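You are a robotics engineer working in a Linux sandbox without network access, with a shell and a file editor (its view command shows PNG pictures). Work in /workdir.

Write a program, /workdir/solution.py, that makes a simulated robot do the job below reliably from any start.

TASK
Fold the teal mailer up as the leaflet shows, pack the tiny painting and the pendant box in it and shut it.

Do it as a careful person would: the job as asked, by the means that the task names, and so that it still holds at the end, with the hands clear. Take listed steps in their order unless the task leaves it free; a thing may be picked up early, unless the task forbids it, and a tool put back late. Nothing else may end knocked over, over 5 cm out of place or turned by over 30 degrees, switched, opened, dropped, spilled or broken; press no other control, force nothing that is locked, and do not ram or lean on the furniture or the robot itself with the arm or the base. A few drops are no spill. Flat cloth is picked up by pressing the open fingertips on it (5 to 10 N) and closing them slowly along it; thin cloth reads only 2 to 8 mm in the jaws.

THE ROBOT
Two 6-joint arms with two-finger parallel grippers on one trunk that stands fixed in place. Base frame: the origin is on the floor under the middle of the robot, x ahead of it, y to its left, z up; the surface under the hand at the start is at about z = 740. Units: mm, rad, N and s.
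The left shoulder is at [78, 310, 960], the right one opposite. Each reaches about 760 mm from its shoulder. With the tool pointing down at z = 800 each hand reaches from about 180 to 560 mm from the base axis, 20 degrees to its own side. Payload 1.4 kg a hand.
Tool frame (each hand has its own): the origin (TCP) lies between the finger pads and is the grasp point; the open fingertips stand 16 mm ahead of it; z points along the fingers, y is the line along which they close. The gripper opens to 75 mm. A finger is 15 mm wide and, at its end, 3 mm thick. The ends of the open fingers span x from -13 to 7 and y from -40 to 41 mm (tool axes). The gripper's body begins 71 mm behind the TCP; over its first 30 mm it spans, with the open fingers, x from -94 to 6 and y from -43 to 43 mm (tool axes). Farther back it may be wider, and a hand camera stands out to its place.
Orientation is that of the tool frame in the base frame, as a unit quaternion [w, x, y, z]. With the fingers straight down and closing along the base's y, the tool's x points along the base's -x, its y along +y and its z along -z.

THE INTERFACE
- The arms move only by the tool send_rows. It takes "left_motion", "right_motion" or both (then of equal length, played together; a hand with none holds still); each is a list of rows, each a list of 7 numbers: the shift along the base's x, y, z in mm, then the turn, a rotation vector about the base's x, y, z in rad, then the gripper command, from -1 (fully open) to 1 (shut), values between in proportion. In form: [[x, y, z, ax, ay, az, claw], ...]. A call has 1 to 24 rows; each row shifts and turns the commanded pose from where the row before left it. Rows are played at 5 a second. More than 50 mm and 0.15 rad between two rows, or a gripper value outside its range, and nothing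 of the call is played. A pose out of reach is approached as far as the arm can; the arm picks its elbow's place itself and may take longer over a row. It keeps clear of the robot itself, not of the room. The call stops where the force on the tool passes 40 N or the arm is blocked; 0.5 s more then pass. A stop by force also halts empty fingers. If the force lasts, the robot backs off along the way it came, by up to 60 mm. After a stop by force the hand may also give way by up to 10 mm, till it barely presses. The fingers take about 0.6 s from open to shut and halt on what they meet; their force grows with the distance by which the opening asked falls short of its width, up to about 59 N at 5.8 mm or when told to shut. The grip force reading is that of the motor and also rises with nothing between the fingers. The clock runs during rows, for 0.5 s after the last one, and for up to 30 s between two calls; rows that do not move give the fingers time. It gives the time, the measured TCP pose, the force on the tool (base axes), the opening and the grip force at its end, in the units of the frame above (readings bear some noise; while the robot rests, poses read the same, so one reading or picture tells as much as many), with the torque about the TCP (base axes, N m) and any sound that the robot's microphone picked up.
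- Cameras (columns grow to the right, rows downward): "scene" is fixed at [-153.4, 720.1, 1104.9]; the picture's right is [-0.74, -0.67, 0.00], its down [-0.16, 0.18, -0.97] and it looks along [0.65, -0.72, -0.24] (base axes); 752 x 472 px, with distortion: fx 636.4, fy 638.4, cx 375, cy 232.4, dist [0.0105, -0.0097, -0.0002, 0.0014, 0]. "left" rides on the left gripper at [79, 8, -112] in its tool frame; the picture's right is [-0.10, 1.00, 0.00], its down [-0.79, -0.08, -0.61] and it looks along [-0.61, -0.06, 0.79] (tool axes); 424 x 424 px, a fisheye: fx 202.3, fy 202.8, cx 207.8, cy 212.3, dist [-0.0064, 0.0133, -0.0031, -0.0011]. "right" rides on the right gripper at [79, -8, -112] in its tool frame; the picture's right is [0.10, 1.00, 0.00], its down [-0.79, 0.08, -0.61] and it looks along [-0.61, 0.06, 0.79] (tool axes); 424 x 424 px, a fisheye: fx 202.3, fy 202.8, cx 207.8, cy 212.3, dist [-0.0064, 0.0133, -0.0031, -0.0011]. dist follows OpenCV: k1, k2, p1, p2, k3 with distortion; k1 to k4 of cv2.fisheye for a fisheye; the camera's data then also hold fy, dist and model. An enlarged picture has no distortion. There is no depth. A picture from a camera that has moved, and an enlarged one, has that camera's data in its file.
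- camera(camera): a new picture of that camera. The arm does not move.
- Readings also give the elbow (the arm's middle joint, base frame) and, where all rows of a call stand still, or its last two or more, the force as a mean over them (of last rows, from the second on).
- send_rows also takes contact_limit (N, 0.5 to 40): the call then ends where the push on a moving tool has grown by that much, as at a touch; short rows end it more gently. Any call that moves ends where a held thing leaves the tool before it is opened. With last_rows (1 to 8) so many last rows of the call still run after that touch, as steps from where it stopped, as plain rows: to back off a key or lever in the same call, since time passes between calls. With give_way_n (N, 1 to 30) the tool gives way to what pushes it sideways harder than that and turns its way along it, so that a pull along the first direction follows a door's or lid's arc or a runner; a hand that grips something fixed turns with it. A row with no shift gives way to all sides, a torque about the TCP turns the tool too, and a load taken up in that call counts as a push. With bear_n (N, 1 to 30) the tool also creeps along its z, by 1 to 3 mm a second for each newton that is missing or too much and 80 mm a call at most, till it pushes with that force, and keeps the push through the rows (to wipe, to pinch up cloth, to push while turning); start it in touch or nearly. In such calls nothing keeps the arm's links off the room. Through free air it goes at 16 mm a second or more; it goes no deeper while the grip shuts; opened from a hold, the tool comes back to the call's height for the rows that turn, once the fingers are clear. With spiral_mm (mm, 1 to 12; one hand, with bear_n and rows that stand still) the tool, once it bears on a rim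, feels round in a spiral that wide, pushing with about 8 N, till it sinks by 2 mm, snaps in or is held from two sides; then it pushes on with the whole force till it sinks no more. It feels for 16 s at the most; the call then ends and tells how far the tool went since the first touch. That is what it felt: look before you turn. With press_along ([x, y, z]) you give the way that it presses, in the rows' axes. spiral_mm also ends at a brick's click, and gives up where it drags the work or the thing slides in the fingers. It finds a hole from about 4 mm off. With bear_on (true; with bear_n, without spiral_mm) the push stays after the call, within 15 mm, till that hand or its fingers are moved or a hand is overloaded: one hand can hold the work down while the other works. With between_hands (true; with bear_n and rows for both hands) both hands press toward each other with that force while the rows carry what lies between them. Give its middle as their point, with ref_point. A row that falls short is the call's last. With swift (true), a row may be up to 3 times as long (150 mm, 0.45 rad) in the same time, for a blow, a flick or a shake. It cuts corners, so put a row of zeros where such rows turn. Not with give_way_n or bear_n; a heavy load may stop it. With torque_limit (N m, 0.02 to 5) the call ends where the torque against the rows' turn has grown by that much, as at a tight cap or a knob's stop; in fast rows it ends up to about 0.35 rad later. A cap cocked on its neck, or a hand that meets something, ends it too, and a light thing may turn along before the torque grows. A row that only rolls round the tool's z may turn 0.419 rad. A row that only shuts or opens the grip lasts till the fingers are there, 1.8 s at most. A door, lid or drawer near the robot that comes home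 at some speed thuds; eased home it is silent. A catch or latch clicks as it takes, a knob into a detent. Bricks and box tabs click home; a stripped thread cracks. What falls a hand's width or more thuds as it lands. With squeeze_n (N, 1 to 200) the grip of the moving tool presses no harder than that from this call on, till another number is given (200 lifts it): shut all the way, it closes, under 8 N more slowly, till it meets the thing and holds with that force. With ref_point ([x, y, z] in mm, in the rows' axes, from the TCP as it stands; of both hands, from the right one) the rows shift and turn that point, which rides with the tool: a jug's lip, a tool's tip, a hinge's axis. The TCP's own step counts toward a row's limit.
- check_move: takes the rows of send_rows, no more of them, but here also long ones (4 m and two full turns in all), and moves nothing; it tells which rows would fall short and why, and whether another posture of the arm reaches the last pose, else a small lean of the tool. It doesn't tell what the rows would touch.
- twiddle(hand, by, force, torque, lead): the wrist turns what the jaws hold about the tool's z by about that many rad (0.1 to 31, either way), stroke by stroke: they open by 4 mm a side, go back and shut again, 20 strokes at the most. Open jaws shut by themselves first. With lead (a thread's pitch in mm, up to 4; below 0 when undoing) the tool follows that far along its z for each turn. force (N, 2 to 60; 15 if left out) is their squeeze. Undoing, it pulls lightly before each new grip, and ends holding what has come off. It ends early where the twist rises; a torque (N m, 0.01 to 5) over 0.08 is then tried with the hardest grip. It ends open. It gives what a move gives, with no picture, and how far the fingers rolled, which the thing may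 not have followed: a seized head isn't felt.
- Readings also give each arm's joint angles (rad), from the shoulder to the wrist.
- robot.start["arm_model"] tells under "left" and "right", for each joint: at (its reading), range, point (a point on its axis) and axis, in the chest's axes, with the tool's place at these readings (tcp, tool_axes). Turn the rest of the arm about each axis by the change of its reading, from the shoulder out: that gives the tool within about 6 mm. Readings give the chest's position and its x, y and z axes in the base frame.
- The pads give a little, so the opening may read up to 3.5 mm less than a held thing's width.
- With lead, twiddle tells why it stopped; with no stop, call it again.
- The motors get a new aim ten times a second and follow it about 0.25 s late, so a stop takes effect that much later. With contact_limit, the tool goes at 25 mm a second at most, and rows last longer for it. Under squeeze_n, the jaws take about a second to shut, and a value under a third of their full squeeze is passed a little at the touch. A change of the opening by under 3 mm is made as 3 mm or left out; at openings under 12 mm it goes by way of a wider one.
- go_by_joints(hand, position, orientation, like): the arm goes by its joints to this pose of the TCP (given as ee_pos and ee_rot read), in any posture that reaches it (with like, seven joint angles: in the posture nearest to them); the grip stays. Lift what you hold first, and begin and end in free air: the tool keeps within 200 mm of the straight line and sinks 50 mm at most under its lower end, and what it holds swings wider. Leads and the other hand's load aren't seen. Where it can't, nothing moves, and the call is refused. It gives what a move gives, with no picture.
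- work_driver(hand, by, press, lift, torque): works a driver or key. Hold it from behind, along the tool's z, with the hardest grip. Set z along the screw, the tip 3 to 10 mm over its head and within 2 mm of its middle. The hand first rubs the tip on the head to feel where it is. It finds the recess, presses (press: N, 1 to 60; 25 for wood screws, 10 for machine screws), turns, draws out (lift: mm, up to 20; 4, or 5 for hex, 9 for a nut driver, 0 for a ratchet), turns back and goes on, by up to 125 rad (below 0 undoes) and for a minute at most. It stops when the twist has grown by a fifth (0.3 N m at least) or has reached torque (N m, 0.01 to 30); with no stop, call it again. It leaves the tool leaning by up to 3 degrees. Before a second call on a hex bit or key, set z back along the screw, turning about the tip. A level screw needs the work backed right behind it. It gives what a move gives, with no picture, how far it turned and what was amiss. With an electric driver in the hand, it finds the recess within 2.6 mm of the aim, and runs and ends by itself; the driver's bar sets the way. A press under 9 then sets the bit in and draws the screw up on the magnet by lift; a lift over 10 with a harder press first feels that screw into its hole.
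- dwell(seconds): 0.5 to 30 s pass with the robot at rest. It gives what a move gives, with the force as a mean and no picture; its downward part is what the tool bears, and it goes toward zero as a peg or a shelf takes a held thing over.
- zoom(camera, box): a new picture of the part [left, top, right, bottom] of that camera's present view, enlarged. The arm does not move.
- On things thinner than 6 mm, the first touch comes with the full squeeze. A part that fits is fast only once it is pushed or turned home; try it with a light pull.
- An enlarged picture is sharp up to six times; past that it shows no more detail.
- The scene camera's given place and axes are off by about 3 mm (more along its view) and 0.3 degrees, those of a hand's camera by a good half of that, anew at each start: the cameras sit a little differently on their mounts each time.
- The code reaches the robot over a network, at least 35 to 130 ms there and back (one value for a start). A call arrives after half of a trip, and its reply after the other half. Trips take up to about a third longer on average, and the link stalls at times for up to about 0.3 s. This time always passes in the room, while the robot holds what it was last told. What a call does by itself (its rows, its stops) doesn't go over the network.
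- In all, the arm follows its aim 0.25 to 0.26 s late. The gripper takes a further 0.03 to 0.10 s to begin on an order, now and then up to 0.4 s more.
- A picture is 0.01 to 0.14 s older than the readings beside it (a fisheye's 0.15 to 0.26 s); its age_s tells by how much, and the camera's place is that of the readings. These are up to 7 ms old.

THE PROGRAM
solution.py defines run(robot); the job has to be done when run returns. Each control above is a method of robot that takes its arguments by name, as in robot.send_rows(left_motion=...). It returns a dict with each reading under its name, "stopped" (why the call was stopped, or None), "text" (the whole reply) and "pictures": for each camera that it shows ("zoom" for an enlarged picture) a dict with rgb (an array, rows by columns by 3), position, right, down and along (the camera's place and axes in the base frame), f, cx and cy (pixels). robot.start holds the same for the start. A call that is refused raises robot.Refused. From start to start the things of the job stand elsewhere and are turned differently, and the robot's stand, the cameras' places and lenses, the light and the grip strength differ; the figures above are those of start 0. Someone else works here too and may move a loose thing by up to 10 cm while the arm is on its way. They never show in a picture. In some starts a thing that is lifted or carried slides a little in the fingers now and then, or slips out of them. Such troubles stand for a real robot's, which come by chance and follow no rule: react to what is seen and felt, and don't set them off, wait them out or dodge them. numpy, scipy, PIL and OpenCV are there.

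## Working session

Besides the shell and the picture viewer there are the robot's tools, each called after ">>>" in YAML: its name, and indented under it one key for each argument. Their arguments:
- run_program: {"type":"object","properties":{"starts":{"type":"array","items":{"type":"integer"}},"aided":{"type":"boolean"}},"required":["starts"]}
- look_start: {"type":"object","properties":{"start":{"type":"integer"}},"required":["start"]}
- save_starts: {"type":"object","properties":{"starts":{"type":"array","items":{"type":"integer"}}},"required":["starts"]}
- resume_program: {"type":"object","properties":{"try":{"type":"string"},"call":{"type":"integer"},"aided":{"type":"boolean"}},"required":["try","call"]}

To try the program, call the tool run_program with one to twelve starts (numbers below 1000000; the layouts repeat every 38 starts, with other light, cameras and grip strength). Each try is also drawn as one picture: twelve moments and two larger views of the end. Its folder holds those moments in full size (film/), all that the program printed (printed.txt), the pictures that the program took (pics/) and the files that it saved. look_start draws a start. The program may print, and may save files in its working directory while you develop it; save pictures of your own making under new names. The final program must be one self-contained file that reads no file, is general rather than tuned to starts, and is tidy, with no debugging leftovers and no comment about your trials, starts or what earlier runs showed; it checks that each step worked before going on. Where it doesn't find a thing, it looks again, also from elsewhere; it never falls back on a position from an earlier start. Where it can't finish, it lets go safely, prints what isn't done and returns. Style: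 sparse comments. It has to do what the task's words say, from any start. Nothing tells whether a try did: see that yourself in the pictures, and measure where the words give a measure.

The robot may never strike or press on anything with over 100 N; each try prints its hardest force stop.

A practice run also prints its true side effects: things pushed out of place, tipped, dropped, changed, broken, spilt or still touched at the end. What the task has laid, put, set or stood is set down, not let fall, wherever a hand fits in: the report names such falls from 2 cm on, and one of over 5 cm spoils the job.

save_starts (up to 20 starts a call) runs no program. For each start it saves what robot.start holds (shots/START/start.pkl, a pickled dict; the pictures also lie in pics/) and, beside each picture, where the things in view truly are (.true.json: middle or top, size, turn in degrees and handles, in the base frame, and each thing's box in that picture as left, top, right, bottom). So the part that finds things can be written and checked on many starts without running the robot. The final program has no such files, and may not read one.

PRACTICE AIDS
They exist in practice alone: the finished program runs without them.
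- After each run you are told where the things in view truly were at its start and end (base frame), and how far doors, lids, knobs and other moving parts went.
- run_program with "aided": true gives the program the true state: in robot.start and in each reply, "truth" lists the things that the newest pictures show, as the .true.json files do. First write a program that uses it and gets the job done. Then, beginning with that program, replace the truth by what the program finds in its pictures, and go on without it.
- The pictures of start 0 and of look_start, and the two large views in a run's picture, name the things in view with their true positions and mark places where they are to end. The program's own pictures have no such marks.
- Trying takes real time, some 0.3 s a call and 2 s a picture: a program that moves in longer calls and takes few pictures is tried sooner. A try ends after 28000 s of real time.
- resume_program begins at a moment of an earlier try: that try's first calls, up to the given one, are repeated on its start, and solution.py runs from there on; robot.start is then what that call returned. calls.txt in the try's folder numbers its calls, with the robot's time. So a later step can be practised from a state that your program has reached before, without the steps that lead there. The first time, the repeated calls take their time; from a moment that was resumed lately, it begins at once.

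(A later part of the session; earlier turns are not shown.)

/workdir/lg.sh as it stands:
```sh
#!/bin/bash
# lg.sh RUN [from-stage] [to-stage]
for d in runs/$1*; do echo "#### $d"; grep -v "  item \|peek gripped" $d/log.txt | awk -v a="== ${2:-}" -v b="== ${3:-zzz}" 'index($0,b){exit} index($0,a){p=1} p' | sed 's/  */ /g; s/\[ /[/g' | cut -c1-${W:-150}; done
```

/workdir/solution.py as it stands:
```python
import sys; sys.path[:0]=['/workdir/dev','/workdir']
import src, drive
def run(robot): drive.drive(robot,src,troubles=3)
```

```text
truly, parts that move: teal mailer right inner wall turns from 90 (shut) to 0 (open) degrees: 0 at the start, 0 to 109.2 on the way, 91.2 at the end; teal mailer right wall top turns from 90 (shut) to 0 (open) degrees: 0 at the start, 0 to 99.3 on the way, 88.1 at the end; teal mailer right front ear turns from 90 (shut) to 0 (open) degrees: -0 at the start, -4.3 to 142 on the way, 89.5 at the end; teal mailer right outer wall turns from 90 (shut) to 0 (open) degrees: -0 at the start, -0.1 to 90.4 on the way, 89.5 at the end; teal mailer right back ear turns from 90 (shut) to 0 (open) degrees: 0 at the start, -7.2 to 135.3 on the way, 89.5 at the end; teal mailer front wall turns from 90 (shut) to 0 (open) degrees: 0 at the start, 0 to 136.8 on the way, 89.3 at the end; teal mailer back wall turns from 90 (shut) to 0 (open) degrees: -0 at the start, -0 to 138.3 on the way, 91.1 at the end; teal mailer right lid wing turns from 90 (shut) to 0 (open) degrees: 0 at the start, -0.1 to 98.4 on the way, 88.9 at the end

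start 99: the program ran to its end; ended at 935 s after 624 calls; force stops 0; side effects: none; picture: runs/088_start99/film.png
truly, at the start (base frame, mm): teal mailer middle [391.0, -23.0, 741.0], turned -72.0 degrees; tiny painting middle [458.0, 227.0, 748.0], turned 13.0 degrees; teal mailer inside top [395.0, -21.0, 743.0], turned -72.0 degrees; pendant box middle [651.0, -365.0, 749.0], turned -50.0 degrees; teal mailer left outer wall middle [355.0, 90.0, 741.0], turned to -0.0 degrees (shut 90.0, open 0.0); teal mailer left wall top middle [345.0, 121.0, 741.0], turned to 0.0 degrees (shut 90.0, open 0.0); teal mailer left front ear middle [280.0, 55.0, 741.0], turned to -0.0 degrees (shut 90.0, open 0.0); teal mailer left inner wall middle [335.0, 152.0, 741.0], turned to 0.0 degrees (shut 90.0, open 0.0); teal mailer left back ear middle [436.0, 106.0, 741.0], turned to 0.0 degrees (shut 90.0, open 0.0); teal mailer front wall middle [312.0, -48.0, 741.0], turned to 0.0 degrees (shut 90.0, open 0.0); teal mailer back wall middle [471.0, 3.0, 741.0], turned to -0.0 degrees (shut 90.0, open 0.0); teal mailer left lid wing middle [519.0, 123.0, 741.0], turned to 0.0 degrees (shut 90.0, open 0.0); teal mailer lid middle [549.0, 29.0, 741.0], turned to -0.0 degrees (shut 90.0, open 0.0); teal mailer right front ear middle [347.0, -151.0, 741.0], turned to -0.0 degrees (shut 90.0, open 0.0); teal mailer right outer wall middle [428.0, -135.0, 741.0], turned to -0.0 degrees (shut 90.0, open 0.0); teal mailer right back ear middle [503.0, -100.0, 741.0], turned to 0.0 degrees (shut 90.0, open 0.0)
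truly, at the end (base frame, mm): teal mailer middle [421.0, 1.0, 741.0], turned -85.0 degrees; teal mailer left wall top middle [415.0, 86.0, 800.0], turned to 92.7 degrees (shut 90.0, open 0.0); teal mailer right wall top middle [428.0, -84.0, 800.0], turned to 93.3 degrees (shut 90.0, open 0.0); teal mailer left outer wall middle [414.0, 89.0, 771.0], turned to 89.5 degrees (shut 90.0, open 0.0); teal mailer right outer wall middle [428.0, -87.0, 771.0], turned to 89.5 degrees (shut 90.0, open 0.0); teal mailer left lid wing middle [416.0, 78.0, 777.0], turned to 88.9 degrees (shut 90.0, open 0.0); teal mailer left inner wall middle [415.0, 82.0, 771.0], turned to 86.6 degrees (shut 90.0, open 0.0); teal mailer right lid wing middle [428.0, -76.0, 777.0], turned to 88.9 degrees (shut 90.0, open 0.0); teal mailer right inner wall middle [428.0, -80.0, 771.0], turned to 86.0 degrees (shut 90.0, open 0.0); teal mailer lid middle [422.0, 1.0, 798.0], turned to 91.5 degrees (shut 90.0, open 0.0); teal mailer front wall middle [367.0, -3.0, 771.0], turned to 89.4 degrees (shut 90.0, open 0.0); teal mailer tuck flap middle [370.0, -3.0, 770.0], turned to 88.1 degrees (shut 90.0, open 0.0); teal mailer back wall middle [475.0, 5.0, 771.0], turned to 91.1 degrees (shut 90.0, open 0.0)
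truly, parts that move: teal mailer left outer wall turns from 90 (shut) to 0 (open) degrees: -0 at the start, -0 to 90.4 on the way, 89.5 at the end; teal mailer left wall top turns from 90 (shut) to 0 (open) degrees: 0 at the start, -0.1 to 99.3 on the way, 92.7 at the end; teal mailer left front ear turns from 90 (shut) to 0 (open) degrees: -0 at the start, -4.4 to 139.4 on the way, 89.5 at the end; teal mailer left inner wall turns from 90 (shut) to 0 (open) degrees: 0 at the start, -0.1 to 108.9 on the way, 86.6 at the end; teal mailer left back ear turns from 90 (shut) to 0 (open) degrees: 0 at the start, -8.3 to 135.9 on the way, 89.5 at the end; teal mailer front wall turns from 90 (shut) to 0 (open) degrees: 0 at the start, 0 to 136.9 on the way, 89.4 at the end; teal mailer back wall turns from 90 (shut) to 0 (open) degrees: -0 at the start, -0 to 138.8 on the way, 91.1 at the end; teal mailer left lid wing turns from 90 (shut) to 0 (open) degrees: 0 at the start, 0 to 100.7 on the way, 88.9 at the end

start 101: the program ran to its end; ended at 938 s after 661 calls; force stops 0; side effects: none; picture: runs/088_start101/film.png
truly, at the start (base frame, mm): teal mailer middle [401.0, -151.0, 741.0], turned -108.0 degrees; tiny painting middle [426.0, 115.0, 748.0], turned -22.0 degrees; teal mailer inside top [405.0, -152.0, 743.0], turned -108.0 degrees; pendant box middle [525.0, -406.0, 749.0], turned 76.0 degrees; teal mailer left front ear middle [356.0, -22.0, 741.0], turned to -0.0 degrees (shut 90.0, open 0.0); teal mailer front wall middle [322.0, -125.0, 741.0], turned to 0.0 degrees (shut 90.0, open 0.0); teal mailer left outer wall middle [437.0, -38.0, 741.0], turned to -0.0 degrees (shut 90.0, open 0.0); teal mailer left wall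 top middle [447.0, -7.0, 741.0], turned to 0.0 degrees (shut 90.0, open 0.0); teal mailer left inner wall middle [456.0, 24.0, 741.0], turned to 0.0 degrees (shut 90.0, open 0.0); teal mailer right front ear middle [290.0, -229.0, 741.0], turned to -0.0 degrees (shut 90.0, open 0.0); teal mailer left back ear middle [512.0, -72.0, 741.0], turned to 0.0 degrees (shut 90.0, open 0.0); teal mailer right inner wall middle [346.0, -325.0, 741.0], turned to 0.0 degrees (shut 90.0, open 0.0); teal mailer back wall middle [481.0, -176.0, 741.0], turned to -0.0 degrees (shut 90.0, open 0.0); teal mailer right outer wall middle [365.0, -263.0, 741.0], turned to -0.0 degrees (shut 90.0, open 0.0); teal mailer right wall top middle [355.0, -294.0, 741.0], turned to 0.0 degrees (shut 90.0, open 0.0); teal mailer right back ear middle [446.0, -279.0, 741.0], turned to 0.0 degrees (shut 90.0, open 0.0)
truly, at the end (base frame, mm): teal mailer middle [425.0, 0.0, 741.0], turned -91.0 degrees; teal mailer left wall top middle [427.0, 85.0, 800.0], turned to 91.9 degrees (shut 90.0, open 0.0); teal mailer right wall top middle [424.0, -85.0, 800.0], turned to 91.6 degrees (shut 90.0, open 0.0); teal mailer left outer wall middle [427.0, 89.0, 771.0], turned to 89.5 degrees (shut 90.0, open 0.0); teal mailer left lid wing middle [427.0, 78.0, 777.0], turned to 88.9 degrees (shut 90.0, open 0.0); teal mailer left inner wall middle [427.0, 82.0, 771.0], turned to 87.4 degrees (shut 90.0, open 0.0); teal mailer right outer wall middle [424.0, -88.0, 771.0], turned to 89.5 degrees (shut 90.0, open 0.0); teal mailer right inner wall middle [424.0, -81.0, 771.0], turned to 87.7 degrees (shut 90.0, open 0.0); teal mailer right lid wing middle [425.0, -77.0, 777.0], turned to 88.9 degrees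 (shut 90.0, open 0.0); teal mailer lid middle [426.0, 0.0, 798.0], turned to 91.5 degrees (shut 90.0, open 0.0); teal mailer front wall middle [371.0, 1.0, 771.0], turned to 89.4 degrees (shut 90.0, open 0.0); teal mailer back wall middle [479.0, -1.0, 771.0], turned to 91.1 degrees (shut 90.0, open 0.0)
truly, parts that move: teal mailer left front ear turns from 90 (shut) to 0 (open) degrees: -0 at the start, -4.5 to 138.4 on the way, 89.5 at the end; teal mailer front wall turns from 90 (shut) to 0 (open) degrees: 0 at the start, 0 to 137 on the way, 89.4 at the end; teal mailer left outer wall turns from 90 (shut) to 0 (open) degrees: -0 at the start, -0 to 90.4 on the way, 89.5 at the end; teal mailer left wall top turns from 90 (shut) to 0 (open) degrees: 0 at the start, 0 to 98.3 on the way, 91.9 at the end; teal mailer left inner wall turns from 90 (shut) to 0 (open) degrees: 0 at the start, 0 to 105.8 on the way, 87.4 at the end; teal mailer right front ear turns from 90 (shut) to 0 (open) degrees: -0 at the start, -4.5 to 146.5 on the way, 89.5 at the end; teal mailer left back ear turns from 90 (shut) to 0 (open) degrees: 0 at the start, -5.4 to 140 on the way, 89.5 at the end; teal mailer right inner wall turns from 90 (shut) to 0 (open) degrees: 0 at the start, 0 to 111.5 on the way, 87.7 at the end

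start 103: the program ran to its end; ended at 969 s after 702 calls; force stops 0; side effects: post box flap is still touched; picture: runs/088_start103/film.png
truly, at the start (base frame, mm): teal mailer middle [550.0, 79.0, 741.0], turned 47.0 degrees; tiny painting middle [580.0, 404.0, 748.0], turned -61.0 degrees; teal mailer inside top [547.0, 82.0, 743.0], turned 47.0 degrees; pendant box middle [597.0, -239.0, 749.0], turned 179.0 degrees; teal mailer tuck flap middle [371.0, 245.0, 741.0], turned to -0.0 degrees (shut 90.0, open 0.0); teal mailer right lid wing middle [495.0, 264.0, 741.0], turned to 0.0 degrees (shut 90.0, open 0.0); teal mailer lid middle [429.0, 192.0, 741.0], turned to -0.0 degrees (shut 90.0, open 0.0)
truly, at the end (base frame, mm): teal mailer middle [448.0, -18.0, 741.0], turned -91.0 degrees; tiny painting middle [446.0, 16.0, 751.0], turned -1.0 degrees; teal mailer inside top [452.0, -18.0, 743.0], turned -91.0 degrees; pendant box middle [446.0, -50.0, 752.0], turned 179.0 degrees; teal mailer tuck flap middle [435.0, -18.0, 892.0], turned to 78.0 degrees (shut 90.0, open 0.0); teal mailer right lid wing middle [461.0, -106.0, 842.0], turned to 59.3 degrees (shut 90.0, open 0.0); teal mailer right wall top middle [446.0, -103.0, 801.0], turned to 90.4 degrees (shut 90.0, open 0.0); teal mailer right front ear middle [415.0, -103.0, 770.0], turned to 89.5 degrees (shut 90.0, open 0.0); teal mailer lid middle [481.0, -19.0, 849.0], turned to 21.6 degrees (shut 90.0, open 0.0); teal mailer right inner wall middle [446.0, -99.0, 771.0], turned to 89.0 degrees (shut 90.0, open 0.0); teal mailer right outer wall middle [446.0, -107.0, 771.0], turned to 89.5 degrees (shut 90.0, open 0.0); teal mailer left lid wing middle [464.0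, 68.0, 842.0], turned to 63.8 degrees (shut 90.0, open 0.0); teal mailer front wall middle [393.0, -17.0, 771.0], turned to 89.5 degrees (shut 90.0, open 0.0); teal mailer left wall top middle [449.0, 67.0, 801.0], turned to 89.7 degrees (shut 90.0, open 0.0); teal mailer back wall middle [501.0, -19.0, 771.0], turned to 91.0 degrees (shut 90.0, open 0.0); teal mailer left inner wall middle [449.0, 63.0, 772.0], turned to 89.6 degrees (shut 90.0, open 0.0)
truly, parts that move: teal mailer tuck flap turns from 90 (shut) to 0 (open) degrees: -0 at the start, -1.7 to 132.2 on the way, 78 at the end; teal mailer right lid wing turns from 90 (shut) to 0 (open) degrees: 0 at the start, 0 to 103 on the way, 59.3 at the end; teal mailer lid turns from 90 (shut) to 0 (open) degrees: -0 at the start, -18.2 to 43.2 on the way, 21.6 at the end; teal mailer left lid wing turns from 90 (shut) to 0 (open) degrees: 0 at the start, 0 to 101.2 on the way, 63.8 at the end; teal mailer back wall turns from 90 (shut) to 0 (open) degrees: -0 at the start, -0 to 137.4 on the way, 91 at the end; teal mailer right back ear turns from 90 (shut) to 0 (open) degrees: 0 at the start, -5.3 to 138.4 on the way, 89.5 at the end; teal mailer left back ear turns from 90 (shut) to 0 (open) degrees: 0 at the start, -5.3 to 137.4 on the way, 89.5 at the end; teal mailer left inner wall turns from 90 (shut) to 0 (open) degrees: 0 at the start, 0 to 111.6 on the way, 89.6 at the end
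Trouble with shutting the lid: the tuck missed the inside of the front wall.
Trouble with shutting the lid: the wings did not go in.

start 104: the program ran to its end; ended at 1177 s after 865 calls; force stops 0; side effects: none; picture: runs/088_start104/film.png
truly, at the start (base frame, mm): teal mailer middle [279.0, -185.0, 741.0], turned -59.0 degrees; tiny painting middle [272.0, 170.0, 748.0], turned 117.0 degrees; teal mailer inside top [282.0, -183.0, 743.0], turned -59.0 degrees; pendant box middle [352.0, -479.0, 749.0], turned -45.0 degrees; teal mailer right front ear middle [265.0, -321.0, 741.0], turned to -0.0 degrees (shut 90.0, open 0.0); teal mailer right outer wall middle [340.0, -286.0, 741.0], turned to -0.0 degrees (shut 90.0, open 0.0); teal mailer right wall top middle [357.0, -314.0, 741.0], turned to 0.0 degrees (shut 90.0, open 0.0); teal mailer right inner wall middle [374.0, -342.0, 741.0], turned to 0.0 degrees (shut 90.0, open 0.0); teal mailer front wall middle [208.0, -229.0, 741.0], turned to 0.0 degrees (shut 90.0, open 0.0); teal mailer right back ear middle [406.0, -235.0, 741.0], turned to 0.0 degrees (shut 90.0, open 0.0); teal mailer back wall middle [350.0, -142.0, 741.0], turned to -0.0 degrees (shut 90.0, open 0.0); teal mailer left front ear middle [152.0, -135.0, 741.0], turned to -0.0 degrees (shut 90.0, open 0.0); teal mailer left outer wall middle [217.0, -85.0, 741.0], turned to -0.0 degrees (shut 90.0, open 0.0); teal mailer right lid wing middle [472.0, -183.0, 741.0], turned to 0.0 degrees (shut 90.0, open 0.0); teal mailer lid middle [420.0, -99.0, 741.0], turned to -0.0 degrees (shut 90.0, open 0.0); teal mailer left wall top middle [200.0, -57.0, 741.0], turned to 0.0 degrees (shut 90.0, open 0.0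)
truly, at the end (base frame, mm): teal mailer middle [430.0, -7.0, 741.0], turned -87.0 degrees; tiny painting middle [517.0, 397.0, 748.0], turned -180.0 degrees; teal mailer inside top [434.0, -7.0, 743.0], turned -87.0 degrees; pendant box middle [521.0, -419.0, 749.0], turned 1.0 degrees; teal mailer right wall top middle [436.0, -132.0, 791.0], turned to 42.0 degrees (shut 90.0, open 0.0); teal mailer left inner wall middle [421.0, 176.0, 744.0], turned to 0.5 degrees (shut 90.0, open 0.0); teal mailer right inner wall middle [435.0, -104.0, 803.0], turned to 69.3 degrees (shut 90.0, open 0.0); teal mailer left lid wing middle [501.0, 95.0, 851.0], turned to 0.2 degrees (shut 90.0, open 0.0); teal mailer right lid wing middle [512.0, -102.0, 851.0], turned to -0.6 degrees (shut 90.0, open 0.0); teal mailer left wall top middle [422.0, 144.0, 742.0], turned to 0.7 degrees (shut 90.0, open 0.0); teal mailer right outer wall middle [435.0, -114.0, 765.0], turned to 51.6 degrees (shut 90.0, open 0.0); teal mailer right front ear middle [399.0, -96.0, 773.0], turned to 83.8 degrees (shut 90.0, open 0.0); teal mailer left front ear middle [391.0, 79.0, 773.0], turned to 82.8 degrees (shut 90.0, open 0.0); teal mailer left outer wall middle [424.0, 111.0, 742.0], turned to 0.8 degrees (shut 90.0, open 0.0); teal mailer right back ear middle [469.0, -92.0, 773.0], turned to 84.3 degrees (shut 90.0, open 0.0); teal mailer left back ear middle [461.0, 83.0, 773.0], turned to 81.6 degrees (shut 90.0, open 0.0)
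truly, parts that move: teal mailer right front ear turns from 90 (shut) to 0 (open) degrees: -0 at the start, -4.3 to 140.9 on the way, 83.8 at the end; teal mailer right outer wall turns from 90 (shut) to 0 (open) degrees: -0 at the start, -0 to 90.4 on the way, 51.6 at the end; teal mailer right wall top turns from 90 (shut) to 0 (open) degrees: 0 at the start, 0 to 76.6 on the way, 42 at the end; teal mailer right inner wall turns from 90 (shut) to 0 (open) degrees: 0 at the start, 0 to 115.9 on the way, 69.3 at the end; teal mailer front wall turns from 90 (shut) to 0 (open) degrees: 0 at the start, 0 to 136.9 on the way, 81.6 at the end; teal mailer right back ear turns from 90 (shut) to 0 (open) degrees: 0 at the start, -8.4 to 141.7 on the way, 84.3 at the end; teal mailer back wall turns from 90 (shut) to 0 (open) degrees: -0 at the start, -0 to 138.9 on the way, 80.5 at the end; teal mailer left front ear turns from 90 (shut) to 0 (open) degrees: -0 at the start, -4.3 to 139.3 on the way, 82.8 at the end
Trouble with the first side wall: it did not come out right.
Trouble with the first side wall: it did not come out right.
Trouble with the first side wall: it did not come out right.
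Trouble with the first side wall: it did not come out right.

start 106: the program ran to its end; ended at 924 s after 643 calls; force stops 0; side effects: none; picture: runs/088_start106/film.png
truly, at the start (base frame, mm): teal mailer middle [329.0, -67.0, 741.0], turned -97.0 degrees; tiny painting middle [477.0, 116.0, 748.0], turned -10.0 degrees; teal mailer inside top [333.0, -67.0, 743.0], turned -97.0 degrees; pendant box middle [334.0, -352.0, 749.0], turned 144.0 degrees; teal mailer right inner wall middle [308.0, -249.0, 741.0], turned to 0.0 degrees (shut 90.0, open 0.0); teal mailer right wall top middle [311.0, -217.0, 741.0], turned to 0.0 degrees (shut 90.0, open 0.0); teal mailer right outer wall middle [315.0, -184.0, 741.0], turned to -0.0 degrees (shut 90.0, open 0.0); teal mailer right back ear middle [398.0, -184.0, 741.0], turned to 0.0 degrees (shut 90.0, open 0.0); teal mailer right front ear middle [235.0, -165.0, 741.0], turned to -0.0 degrees (shut 90.0, open 0.0); teal mailer right lid wing middle [482.0, -184.0, 741.0], turned to 0.0 degrees (shut 90.0, open 0.0); teal mailer back wall middle [412.0, -77.0, 741.0], turned to -0.0 degrees (shut 90.0, open 0.0); teal mailer front wall middle [246.0, -57.0, 741.0], turned to 0.0 degrees (shut 90.0, open 0.0); teal mailer lid middle [493.0, -86.0, 741.0], turned to -0.0 degrees (shut 90.0, open 0.0); teal mailer left outer wall middle [342.0, 50.0, 741.0], turned to -0.0 degrees (shut 90.0, open 0.0); teal mailer left back ear middle [423.0, 31.0, 741.0], turned to 0.0 degrees (shut 90.0, open 0.0); teal mailer tuck flap middle [571.0, -95.0, 741.0], turned to -0.0 degrees (shut 90.0, open 0.0)
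truly, at the end (base frame, mm): teal mailer middle [431.0, 8.0, 741.0], turned -90.0 degrees; teal mailer left wall top middle [431.0, 93.0, 800.0], turned to 90.9 degrees (shut 90.0, open 0.0); teal mailer right wall top middle [432.0, -78.0, 801.0], turned to 89.3 degrees (shut 90.0, open 0.0); teal mailer left outer wall middle [431.0, 96.0, 771.0], turned to 89.5 degrees (shut 90.0, open 0.0); teal mailer left lid wing middle [432.0, 85.0, 777.0], turned to 88.6 degrees (shut 90.0, open 0.0); teal mailer left inner wall middle [431.0, 89.0, 771.0], turned to 88.8 degrees (shut 90.0, open 0.0); teal mailer right outer wall middle [432.0, -81.0, 771.0], turned to 89.5 degrees (shut 90.0, open 0.0); teal mailer right inner wall middle [432.0, -74.0, 772.0], turned to 90.0 degrees (shut 90.0, open 0.0); teal mailer lid middle [432.0, 8.0, 798.0], turned to 91.5 degrees (shut 90.0, open 0.0); teal mailer front wall middle [377.0, 7.0, 771.0], turned to 89.4 degrees (shut 90.0, open 0.0); teal mailer back wall middle [485.0, 8.0, 771.0], turned to 91.1 degrees (shut 90.0, open 0.0)
truly, parts that move: teal mailer right inner wall turns from 90 (shut) to 0 (open) degrees: 0 at the start, 0 to 108.7 on the way, 90 at the end; teal mailer right wall top turns from 90 (shut) to 0 (open) degrees: 0 at the start, -0.1 to 98.7 on the way, 89.3 at the end; teal mailer right outer wall turns from 90 (shut) to 0 (open) degrees: -0 at the start, -0.3 to 90.4 on the way, 89.5 at the end; teal mailer right back ear turns from 90 (shut) to 0 (open) degrees: 0 at the start, -8.1 to 136.8 on the way, 89.5 at the end; teal mailer right front ear turns from 90 (shut) to 0 (open) degrees: -0 at the start, -5 to 140 on the way, 89.5 at the end; teal mailer right lid wing turns from 90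 (shut) to 0 (open) degrees: 0 at the start, -0.5 to 101.7 on the way, 88.9 at the end; teal mailer back wall turns from 90 (shut) to 0 (open) degrees: -0 at the start, -0.1 to 138.7 on the way, 91.1 at the end; teal mailer front wall turns from 90 (shut) to 0 (open) degrees: 0 at the start, 0 to 137.2 on the way, 89.4 at the end

start 107: the program ran to its end; ended at 946 s after 654 calls; force stops 0; side effects: none; picture: runs/088_start107/film.png
truly, at the start (base frame, mm): teal mailer middle [479.0, -97.0, 741.0], turned 20.0 degrees; tiny painting middle [520.0, 233.0, 748.0], turned -143.0 degrees; teal mailer inside top [477.0, -93.0, 743.0], turned 20.0 degrees; pendant box middle [556.0, -308.0, 749.0], turned 3.0 degrees; teal mailer left front ear middle [405.0, -211.0, 741.0], turned to -0.0 degrees (shut 90.0, open 0.0); teal mailer left wall top middle [337.0, -148.0, 741.0], turned to -0.0 degrees (shut 90.0, open 0.0); teal mailer left inner wall middle [307.0, -159.0, 741.0], turned to -0.0 degrees (shut 90.0, open 0.0); teal mailer left outer wall middle [368.0, -137.0, 741.0], turned to -0.0 degrees (shut 90.0, open 0.0); teal mailer front wall middle [507.0, -175.0, 741.0], turned to 0.0 degrees (shut 90.0, open 0.0); teal mailer left back ear middle [348.0, -57.0, 741.0], turned to 0.0 degrees (shut 90.0, open 0.0); teal mailer back wall middle [450.0, -18.0, 741.0], turned to -0.0 degrees (shut 90.0, open 0.0); teal mailer right front ear middle [609.0, -136.0, 741.0], turned to -0.0 degrees (shut 90.0, open 0.0); teal mailer left lid wing middle [329.0, 25.0, 741.0], turned to 0.0 degrees (shut 90.0, open 0.0); teal mailer right outer wall middle [589.0, -56.0, 741.0], turned to -0.0 degrees (shut 90.0, open 0.0); teal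 mailer lid middle [422.0, 59.0, 741.0], turned to -0.0 degrees (shut 90.0, open 0.0); teal mailer right wall top middle [620.0, -45.0, 741.0], turned to 0.0 degrees (shut 90.0, open 0.0)
truly, at the end (base frame, mm): teal mailer middle [435.0, -3.0, 741.0], turned -95.0 degrees; teal mailer right wall top middle [429.0, -88.0, 800.0], turned to 91.5 degrees (shut 90.0, open 0.0); teal mailer left wall top middle [442.0, 82.0, 800.0], turned to 92.7 degrees (shut 90.0, open 0.0); teal mailer right outer wall middle [428.0, -91.0, 771.0], turned to 89.6 degrees (shut 90.0, open 0.0); teal mailer right lid wing middle [430.0, -81.0, 777.0], turned to 87.9 degrees (shut 90.0, open 0.0); teal mailer right inner wall middle [429.0, -85.0, 771.0], turned to 88.8 degrees (shut 90.0, open 0.0); teal mailer left outer wall middle [442.0, 85.0, 771.0], turned to 89.5 degrees (shut 90.0, open 0.0); teal mailer left lid wing middle [442.0, 74.0, 777.0], turned to 88.9 degrees (shut 90.0, open 0.0); teal mailer left inner wall middle [442.0, 78.0, 771.0], turned to 86.6 degrees (shut 90.0, open 0.0); teal mailer lid middle [436.0, -3.0, 798.0], turned to 91.5 degrees (shut 90.0, open 0.0); teal mailer front wall middle [381.0, 1.0, 771.0], turned to 89.3 degrees (shut 90.0, open 0.0); teal mailer tuck flap middle [384.0, 1.0, 770.0], turned to 88.1 degrees (shut 90.0, open 0.0); teal mailer back wall middle [489.0, -7.0, 771.0], turned to 91.0 degrees (shut 90.0, open 0.0)
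truly, parts that move: teal mailer left front ear turns from 90 (shut) to 0 (open) degrees: -0 at the start, -4.9 to 141 on the way, 89.5 at the end; teal mailer left wall top turns from 90 (shut) to 0 (open) degrees: -0 at the start, -0 to 99.5 on the way, 92.7 at the end; teal mailer left inner wall turns from 90 (shut) to 0 (open) degrees: -0 at the start, -0 to 104.7 on the way, 86.6 at the end; teal mailer left outer wall turns from 90 (shut) to 0 (open) degrees: -0 at the start, -0 to 90.4 on the way, 89.5 at the end; teal mailer front wall turns from 90 (shut) to 0 (open) degrees: 0 at the start, 0 to 137.2 on the way, 89.3 at the end; teal mailer left back ear turns from 90 (shut) to 0 (open) degrees: 0 at the start, -6 to 136.2 on the way, 89.5 at the end; teal mailer back wall turns from 90 (shut) to 0 (open) degrees: -0 at the start, -0 to 137.7 on the way, 91 at the end; teal mailer right front ear turns from 90 (shut) to 0 (open) degrees: -0 at the start, -4.9 to 138.7 on the way, 89.5 at the end
```

```bash
cd /workdir && cp final.py solution.py; W=190 ./lg.sh 088_start93 fold_second_ears | head -50
```

```text
#### runs/088_start93
247 == fold_second_ears t=363
256 look [424, -1, -89] t0 front=88 | err -1.5 -1.1 -0.4 
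261 peek ear d[1 1 -1] t0 be+=130 back=76 | R[61 29 18] e[1 -6 -6] w0 L[44 -56 34] e[-1 -1 0] w2
268 look [423, 0, -90] t0 be+=78 | err -0.9 -0.9 0.2 
273 peek ear d[1 1 -0] t0 fe+=139 | R[62 -25 19] e[2 4 -2] w0 L[43 -55 33] e[0 -1 0] w2
280 look [423, 0, -90] t0 fe+=83 | err -0.8 -0.5 0.1 
281 == stand_walls_up t=436
289 peek pulled d[1 0 -0] t0 be+=89 back=86 | R[84 27 35] e[-2 -1 0] w3 L[42 -55 33] e[0 -1 -1] w2
297 look [423, 0, -90] t0 back=82 fe+=89 | err -1.1 0.4 -0.3 
299 peek wiped d[1 -0 0] t0 back=87 | R[84 13 21] e[-1 -1 -1] w3 L[41 -55 33] e[0 -1 0] w2
303 look [423, 0, -90] t0 fe+=91 | err -1.3 0.1 -0.3 
306 peek clasped d[1 -0 0] t0 be+=91 | R[84 13 20] e[0 -1 -1] w3 L[41 -54 33] e[0 0 0] w2
310 look [423, 0, -90] t0 | err -1.2 -0.2 -0.3 
317 look [422, 0, -90] t0 | err -0.9 1.2 0.1 
321 peek lid back d[7 2 -4] t0 lid=-16 be+=88 fe+=88 | R[84 14 20] e[-1 0 0] w3 L[59 85 127] e[-1 -7 -6] w0
328 look [428, 3, -94] t0 lid=-2 | err 0.6 -0.1 0.4 
329 == close_first_side t=496
334 peek lifted d[-7 -4 2] t7 | R[91 9 34] e[1 -3 -4] w3 L[236 -17 14] e[-4 -2 0] w0
337 peek side 20 d[-6 0 2] t1 o-=14 i-=7 t-=8 | R[84 10 21] e[-2 -2 0] w3 L[186 -16 27] e[0 -1 -5] w0
342 look [419, 0, -88] t0 be+=92 be-=89 fe+=92 o-=85 t-=6 fe-=89 | err 0.7 -1.5 -0.3 
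344 peek rolled d[-1 0 0] t0 o-=87 i-=12 t-=84 | R[82 12 20] e[-1 0 0] w3 L[73 -13 53] e[-4 -3 1] w66
347 TEXT left hand out of reach, approached as far as the arm can: row 3 (row 3: the arm would meet the other arm; short by 4.0 mm and 0.017 rad)
TROUBLE the robot is in its own way close_first_side:1837 close_side:1806 lead_down:1730 go:991
348 peek trouble d[-1 0 0] t0 o-=90 i-=44 t-=99 | R[81 10 19] e[0 0 0] w3 L[67 -8 19] e[0 0 0] w43
348 trouble the robot is in its own way
363 look [417, 2, -90] t0 be+=78 be-=82 fe+=83 o-=40 i-=16 t-=44 fe-=82 | err 0.1 -0.7 0.1 t--41
364 == fold_second_ears t=538
373 look [415, 2, -90] t0 back=79 | err 0.3 0.6 -0.3 be--82 o-+48 t--39
374 == stand_walls_up t=551
382 peek pulled d[-1 -2 -1] t0 be+=90 back=88 | R[85 26 35] e[1 -2 -2] w3 L[44 -56 32] e[1 -3 -2] w2
390 look [414, 2, -91] t0 back=80 fe+=89 | err 0.4 2.6 -0.1 be--82 o-+48 t--39
392 peek wiped d[-0 -3 0] t0 back=87 | R[87 14 20] e[0 0 0] w3 L[42 -56 31] e[1 -3 -2] w2
396 look [414, 2, -91] t0 | err -0.1 1.2 0.2 be--82 o-+48 t--39
399 peek clasped d[0 -1 -0] t0 | R[86 14 20] e[0 0 0] w3 L[44 -56 31] e[1 -3 -2] w2
403 look [414, 2, -91] t0 | err 0.6 0.3 0.1 be--83 o-+48 t--39
410 look [415, 3, -91] t0 | err -0.2 -0.7 0.3 t--41
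414 peek lid back d[3 3 -2] t0 lid=-20 | R[83 13 19] e[-2 1 0] w3 L[58 87 129] e[-2 -6 -4] w0
421 look [418, 5, -93] t0 lid=-4 | err 1.2 0.7 0.3 t--41
422 == close_first_side t=612
427 peek lifted d[-5 -7 -0] t7 | R[94 8 31] e[2 -3 -6] w3 L[238 -17 13] e[-2 -2 -1] w0
430 peek side 20 d[-2 -2 1] t0 | R[86 11 19] e[-2 0 0] w3 L[184 -15 32] e[-2 0 0] w0
435 look [417, 4, -92] t0 be-=86 o-=56 i-=18 t-=55 fe-=86 | err 0.2 0.8 -0.7 be--86 i-+54
TROUBLE a side wall did not come up close_first_side:1837 close_side:1804 raise_side:1664 require:24
436 peek trouble d[-0 -1 1] t0 | R[85 13 19] e[-2 0 0] w3 L[88 -12 103] e[-2 1 0] w0
436 trouble a side wall did not come up
450 look [417, 4, -92] t0 be+=78 be-=82 fe+=83 o-=50 fe-=82 | err 1.1 -0.5 -0.7 i-+54
451 == fold_second_ears t=645
460 look [437, 3, -96] t3 back=80 o-=60 i-=22 t-=64 front=78 | err -0.2 -1.1 0.5 back-4 i-+50 t--24
461 == stand_walls_up t=657
```

```bash
cd /workdir && W=190 ./lg.sh 088_start104 fold_first_ears | head -75
```

```text
#### runs/088_start104
234 == fold_first_ears t=325
245 look [430, -5, -89] t1 front=88 | err 0.5 1.7 -0.6 
250 peek ear d[-10 -3 -0] t0 front=90 be+=140 back=73 | L[39 -62 27] e[2 -7 -6] w2 R[60 27 18] e[0 -6 -4] w0
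257 look [421, -6, -90] t0 be+=84 | err 2.1 1.1 -0.3 
262 peek ear d[-2 -1 0] t0 fe+=140 | L[39 -55 27] e[2 -7 -6] w2 R[60 -24 19] e[0 4 -1] w0
269 look [421, -5, -90] t0 fe+=84 | err 2.1 1.1 -0.3 
276 look [423, -4, -91] t0 | err 1.5 2.4 -0.5 
277 == fold_second_ears t=405
286 look [424, -5, -91] t0 front=87 | err 2.3 1.9 -0.6 
291 peek ear d[-3 -2 1] t0 back=75 be-=136 | L[61 27 16] e[1 -7 -8] w0 R[46 -56 32] e[2 1 -2] w2
298 look [423, -6, -91] t0 be-=82 | err 4.1 2.5 -0.7 
303 peek ear d[-3 -2 -0] t0 fe-=139 | L[62 -27 19] e[2 3 -3] w0 R[46 -55 32] e[3 3 -1] w2
310 look [424, -6, -91] t0 fe-=83 | err 2.8 1.9 -0.5 
311 == stand_walls_up t=478
319 peek pulled d[-3 -2 1] t0 back=86 be-=90 | L[85 28 37] e[-1 3 4] w3 R[45 -55 32] e[2 3 -1] w2
327 look [424, -6, -91] t0 back=83 fe-=89 | err 2.5 1.7 -0.2 
329 peek wiped d[-3 -2 0] t0 back=87 | L[83 12 23] e[-1 -1 -1] w3 R[44 -55 32] e[2 3 -1] w2
333 look [424, -6, -91] t0 | err 2.5 3.2 -0.3 
336 peek clasped d[-2 -3 0] t0 | L[82 12 23] e[0 0 0] w2 R[46 -55 32] e[2 2 -1] w2
340 look [424, -6, -91] t0 | err 2.6 3.4 -0.3 
347 look [424, -6, -91] t0 front=84 | err 1.2 1.3 -0.2 
351 peek lid back d[4 -4 4] t0 front=82 fe-=86 lid=-17 be-=87 | L[84 12 22] e[0 0 -1] w3 R[62 87 129] e[2 -5 -4] w0
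358 look [429, -9, -87] t0 lid=-3 | err 2.4 0.5 -0.5 
359 == close_first_side t=541
364 peek lifted d[-7 2 -1] t7 back=84 o-=2 | L[96 10 37] e[4 -3 -3] w2 R[238 -17 13] e[-2 -2 -1] w0
367 peek side 20 d[-8 -1 -1] t0 o+=15 t+=8 i+=7 back=88 | L[87 8 22] e[0 -4 0] w3 R[185 -15 28] e[-1 0 -4] w0
372 look [420, -7, -92] t0 fe+=88 o+=83 be+=89 fe-=90 be-=90 | err 2.5 3.1 0.7 back-3
374 peek rolled d[-4 -0 -2] t0 fe+=90 o+=90 t+=63 i+=23 fe-=93 be-=92 | L[84 13 23] e[0 -3 0] w3 R[68 -9 57] e[-9 1 5] w66
378 peek floor d[-4 -0 -2] t0 t+=75 i+=74 | L[83 13 23] e[0 -2 1] w3 R[70 -9 7] e[-6 1 0] w43
381 peek pinched d[-3 1 -1] t0 t+=69 i+=111 | L[84 13 22] e[1 -3 0] w3 R[82 -6 6] e[-3 4 0] w9
388 peek seated d[-2 -2 0] t0 t+=73 i+=107 fe-=90 o-=1 be-=91 | L[83 13 21] e[0 -3 -1] w3 R[84 -8 25] e[-1 3 15] w9
393 peek pinched d[-1 -0 -1] t0 t+=70 i+=110 | L[84 13 22] e[1 -2 0] w3 R[82 -9 6] e[-3 1 0] w8
400 peek seated d[-0 -3 0] t0 | L[83 13 21] e[0 -3 -1] w3 R[85 -11 10] e[0 -1 -2] w10
405 peek pinched d[-0 -0 0] t0 t+=67 i+=113 | L[85 14 22] e[1 -2 -1] w3 R[83 -11 6] e[-2 -1 0] w9
412 peek seated d[2 -3 1] t0 fe-=89 | L[83 13 21] e[0 -2 -1] w3 R[85 -10 25] e[1 0 14] w9
420 look [419, -6, -93] t0 fe+=84 o+=52 t+=42 i+=67 be+=86 fe-=92 | err 3.5 1.3 0.3 back-2
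428 look [419, -8, -93] t0 be+=84 back=81 fe-=83 | err 4.3 3.7 0.7 
428 trouble it did not come out right
442 look [419, -8, -93] t0 be-=82 | err 2.9 1.9 0.5 
443 == fold_second_ears t=650
452 look [420, -9, -91] t0 o+=42 front=87 be+=80 back=77 | err 2.0 0.2 -0.4 front+5
453 == stand_walls_up t=662
461 peek pulled d[-2 -0 0] t0 be+=83 back=88 be-=91 | L[85 29 37] e[1 4 3] w3 R[35 -55 36] e[-7 1 2] w2
469 look [420, -9, -91] t0 back=80 fe-=90 | err 3.4 -0.6 -0.0 
478 peek wiped d[-3 1 0] t0 back=87 | L[88 12 19] e[5 -6 -8] w3 R[34 -56 36] e[-6 2 2] w2
482 look [420, -9, -91] t0 | err 1.3 -0.0 -0.4 front+5
490 peek wiped d[-1 0 0] t0 back=89 | L[87 12 17] e[0 -5 -2] w3 R[35 -54 35] e[-6 1 2] w2
494 look [420, -9, -91] t0 | err 1.8 0.3 -0.4 
497 peek clasped d[-2 -0 0] t0 be+=85 | L[85 10 16] e[-1 -1 0] w2 R[35 -55 36] e[-7 1 2] w2
501 look [420, -9, -91] t0 | err 1.6 -0.8 -0.2 
508 look [420, -10, -91] t0 be-=89 | err 3.0 2.8 0.7 front+5 lid+3
512 peek lid back d[-1 -4 1] t0 fe-=88 lid=-24 | L[84 9 16] e[-1 -3 -1] w2 R[58 86 129] e[-2 -7 -4] w0
519 look [422, -10, -89] t0 lid=-3 | err 3.5 -0.4 0.9 
520 == close_first_side t=738
525 TEXT stopped in row 5 (right hand): the held thing left the tool; the commanded pose is now the measured one
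528 peek floor d[-6 2 -2] t0 fe+=89 o+=88 t+=60 i+=97 be+=89 fe-=89 | L[88 10 16] e[1 -3 0] w2 R[73 -9 7] e[-3 1 0] w40
531 peek pinched d[-5 3 -1] t0 o+=90 t+=67 i+=113 | L[89 10 16] e[2 -3 -1] w2 R[79 -8 6] e[-6 2 0] w9
538 peek seated d[-4 0 0] t0 fe-=87 | L[88 9 15] e[0 -4 -1] w2 R[83 -8 25] e[-4 3 15] w9
543 peek pinched d[-4 2 0] t0 | L[89 9 15] e[2 -4 -1] w2 R[80 -8 6] e[-5 2 0] w8
550 peek seated d[-5 0 0] t0 | L[88 9 15] e[1 -4 -1] w2 R[83 -8 27] e[-4 3 17] w9
555 peek pinched d[-4 3 0] t0 t+=65 i+=115 | L[90 9 15] e[2 -3 -1] w2 R[80 -9 6] e[-5 1 0] w8
562 peek seated d[-5 0 0] t0 t+=72 i+=108 | L[88 8 15] e[0 -4 -1] w2 R[83 -9 8] e[-4 2 -2] w10
571 look [420, -12, -89] t0 fe+=85 o+=52 t+=42 i+=69 be+=87 | err 3.3 1.5 0.2 front-30
580 look [420, -13, -89] t0 front=82 be+=84 back=81 fe-=83 | err 3.5 3.5 0.3 
580 trouble it did not come out right
594 look [420, -13, -89] t0 be-=82 | err 3.8 2.4 0.2 
595 == fold_second_ears t=836
604 look [423, -13, -88] t0 o+=43 front=87 be+=79 back=78 | err 3.6 1.3 0.3 front+5
605 == stand_walls_up t=849
613 peek pulled d[-4 -1 -0] t0 be+=84 back=89 be-=90 | L[85 27 36] e[-1 1 2] w3 R[35 -56 36] e[-7 3 2] w2
621 look [423, -13, -88] t0 back=80 fe-=90 | err 4.4 0.8 0.5 
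630 peek wiped d[-4 -1 -0] t0 back=89 fe-=88 be-=89 | L[87 9 20] e[11 -15 -22] w4 R[35 -57 35] e[-7 3 2] w2
634 look [423, -13, -88] t0 | err 2.9 0.9 0.4 back-2
637 peek clasped d[-4 -1 -0] t1 be+=87 back=91 | L[86 7 17] e[-1 -3 -3] w3 R[35 -55 35] e[-7 3 2] w2
```

```bash
cd /workdir && W=190 ./lg.sh 088_start103 crease_wings | head -60
```

```text
#### runs/088_start103
501 == crease_wings t=721
505 peek pinched d[-4 -0 -0] t1 | L[98 52 116] e[-3 -2 -3] w3 R[99 51 116] e[-2 -3 -2] w3
509 peek wings d[-5 5 -0] t0 w+=103 lid=-0 w-=19 | L[101 42 113] e[1 -4 -5] w3 R[68 27 114] e[-2 -3 -4] w3
512 peek wings d[-5 -9 3] t0 w+=48 w-=100 | L[65 25 113] e[-5 -6 -6] w3 R[100 36 113] e[6 -1 -5] w3
515 peek wings d[-7 3 -0] t0 w+=57 w-=59 | L[92 29 113] e[2 -5 -5] w3 R[87 28 113] e[-3 -5 -6] w3
517 == crease_tuck t=759
526 peek tuck held d[-5 1 -1] t0 lid=12 | L[34 21 181] e[-1 0 -3] w2 R[88 17 109] e[-2 -3 -2] w3
528 peek tuck d[-1 1 -0] t7 tuck=99 lid=-9 | L[34 71 164] e[-1 2 4] w2 R[90 55 117] e[0 -2 -5] w3
531 peek tuck d[-6 1 -0] t0 tuck=63 lid=11 | L[33 10 170] e[-2 0 1] w2 R[90 17 110] e[0 -5 -3] w3
547 look [427, -7, -95] t0 tuck=58 w+=59 lid=3 w-=56 t-=88 | err 0.2 0.7 -0.2 
548 == shut_lid t=811
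552 peek forks d[-0 -1 0] t0 tuck=81 lid=15 w-=58 i-=91 | L[81 11 132] e[-1 -3 -1] w75 R[81 13 131] e[-1 -1 -1] w75
554 peek forks d[4 -1 0] t0 w+=96 w-=96 | L[53 11 131] e[-1 -3 -1] w75 R[53 11 131] e[-1 -3 -1] w75
556 peek forks d[9 -2 -1] t0 tuck=70 lid=43 w-=98 | L[54 -37 106] e[-5 -3 -1] w55 R[56 -37 106] e[-3 -3 -2] w57
560 look [436, -8, -96] t0 | err 0.3 0.1 0.4 
562 peek forks d[2 -0 -0] t0 tuck=73 w+=87 lid=40 w-=87 | L[79 -46 107] e[-2 -2 -1] w55 R[79 -44 107] e[-1 -1 -1] w57
569 look [439, -7, -96] t0 back=91 | err 1.1 0.7 0.0 
571 peek taken d[2 -3 2] t0 | L[-15 -19 134] e[-3 -2 -1] w48 R[82 -48 108] e[0 -2 0] w57
577 look [442, -9, -94] t0 | err 1.2 0.8 -0.3 
584 look [442, -9, -94] t0 lid=38 | err -0.2 0.1 -0.3 
590 peek bent d[0 -0 0] t0 tuck=118 | L[-14 -6 109] e[-2 13 13] w48 R[85 -10 60] e[0 -1 -4] w0
594 look [442, -9, -94] t0 | err 1.1 -0.7 -0.2 
598 peek entering d[-1 1 0] t0 tuck=130 | L[-15 -8 101] e[-3 31 28] w43 R[84 -12 60] e[0 -2 -4] w0
602 peek entered d[-1 1 0] t0 | L[-17 -6 95] e[-5 39 41] w43 R[84 -12 60] e[0 -2 -4] w0
606 look [442, -9, -94] t0 | err -2.0 -1.6 -0.2 tuck-43 lid+3 back-2
610 peek entered d[2 2 0] t0 tuck=118 | L[-20 -1 85] e[-8 41 43] w51 R[83 -9 60] e[0 -2 -4] w0
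614 look [442, -9, -94] t0 | err -1.8 -1.6 -0.1 
618 peek entered d[-9 4 5] t0 tuck=83 lid=42 back=90 | L[-18 -3 69] e[-6 30 37] w64 R[83 -8 60] e[0 -1 -4] w0
622 look [431, -7, -89] t0 | err -0.9 -0.5 -0.8 
624 peek freed d[3 0 -0] t0 w+=60 lid=15 w-=59 | L[-20 15 90] e[1 19 8] w75 R[85 -4 60] e[-1 0 -4] w0
626 peek lowered d[3 0 -0] t0 | L[-20 12 90] e[1 21 14] w75 R[85 -4 60] e[-1 0 -4] w0
630 peek left d[3 0 -0] t0 | L[-20 12 90] e[1 21 14] w75 R[152 -4 102] e[2 0 1] w0
636 look [427, -6, -90] t0 tuck=75 lid=19 | err 0.3 1.0 -0.6 w++28
TROUBLE the tuck missed the inside of the front wall shut_lid:2079 require:24
637 peek trouble d[-0 -1 1] t0 | L[-23 0 124] e[1 1 2] w75 R[155 2 102] e[2 1 1] w0
637 trouble the tuck missed the inside of the front wall
651 look [427, -6, -90] t0 | err 0.4 1.2 -0.3 
652 == shut_lid t=911
656 peek forks d[-0 -1 0] t1 tuck=80 lid=21 | L[82 7 129] e[0 -5 -3] w75 R[81 8 129] e[-2 -4 -3] w75
658 peek forks d[4 -2 2] t0 w+=99 lid=24 w-=92 | L[54 8 128] e[0 -4 -3] w75 R[53 7 127] e[-1 -6 -5] w75
660 peek forks d[9 -2 3] t0 tuck=86 w+=86 lid=35 w-=87 | L[55 -37 106] e[-3 -3 -1] w57 R[55 -37 104] e[-4 -3 -4] w56
664 look [436, -7, -87] t0 | err 0.2 -0.4 -0.4 
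TROUBLE the wings did not go in shut_lid:2074 lower_lid:1992 require:24
665 peek trouble d[-0 0 0] t0 | L[60 -43 107] e[-4 -3 -1] w57 R[50 -49 104] e[-4 -4 -3] w56
665 trouble the wings did not go in
679 look [436, -7, -87] t0 w+=60 w-=67 | err 0.8 -0.4 -0.4 
680 == shut_lid t=945
684 peek forks d[0 0 -1] t0 tuck=78 lid=22 | L[83 5 128] e[0 -3 -2] w74 R[82 4 128] e[-1 -4 -2] w74
686 peek forks d[4 3 -3] t0 w+=90 lid=27 w-=101 | L[53 3 125] e[-1 -5 -5] w74 R[54 5 125] e[0 -3 -5] w74
688 peek forks d[8 2 -4] t0 tuck=85 w+=87 lid=37 w-=87 | L[55 -40 102] e[-4 -6 -5] w56 R[55 -36 106] e[-3 -2 -1] w56
692 look [445, -5, -91] t0 | err 0.9 0.5 0.2 
694 peek forks d[1 -1 -0] t0 tuck=94 w+=85 w-=85 | L[77 -48 102] e[1 -1 -6] w56 R[87 -41 104] e[1 -1 -4] w56
701 look [449, -20, -91] t0 tuck=78 w+=59 lid=22 w-=64 | err 0.2 -1.4 -0.2 w++29 w-+24
TROUBLE the lid sprang up shut_lid:2076 take_ridge:2013 require:24
702 peek trouble d[-0 1 0] t0 | L[16 -28 161] e[2 1 3] w56 R[71 -45 104] e[2 -3 -4] w56
STOPPED 702
```

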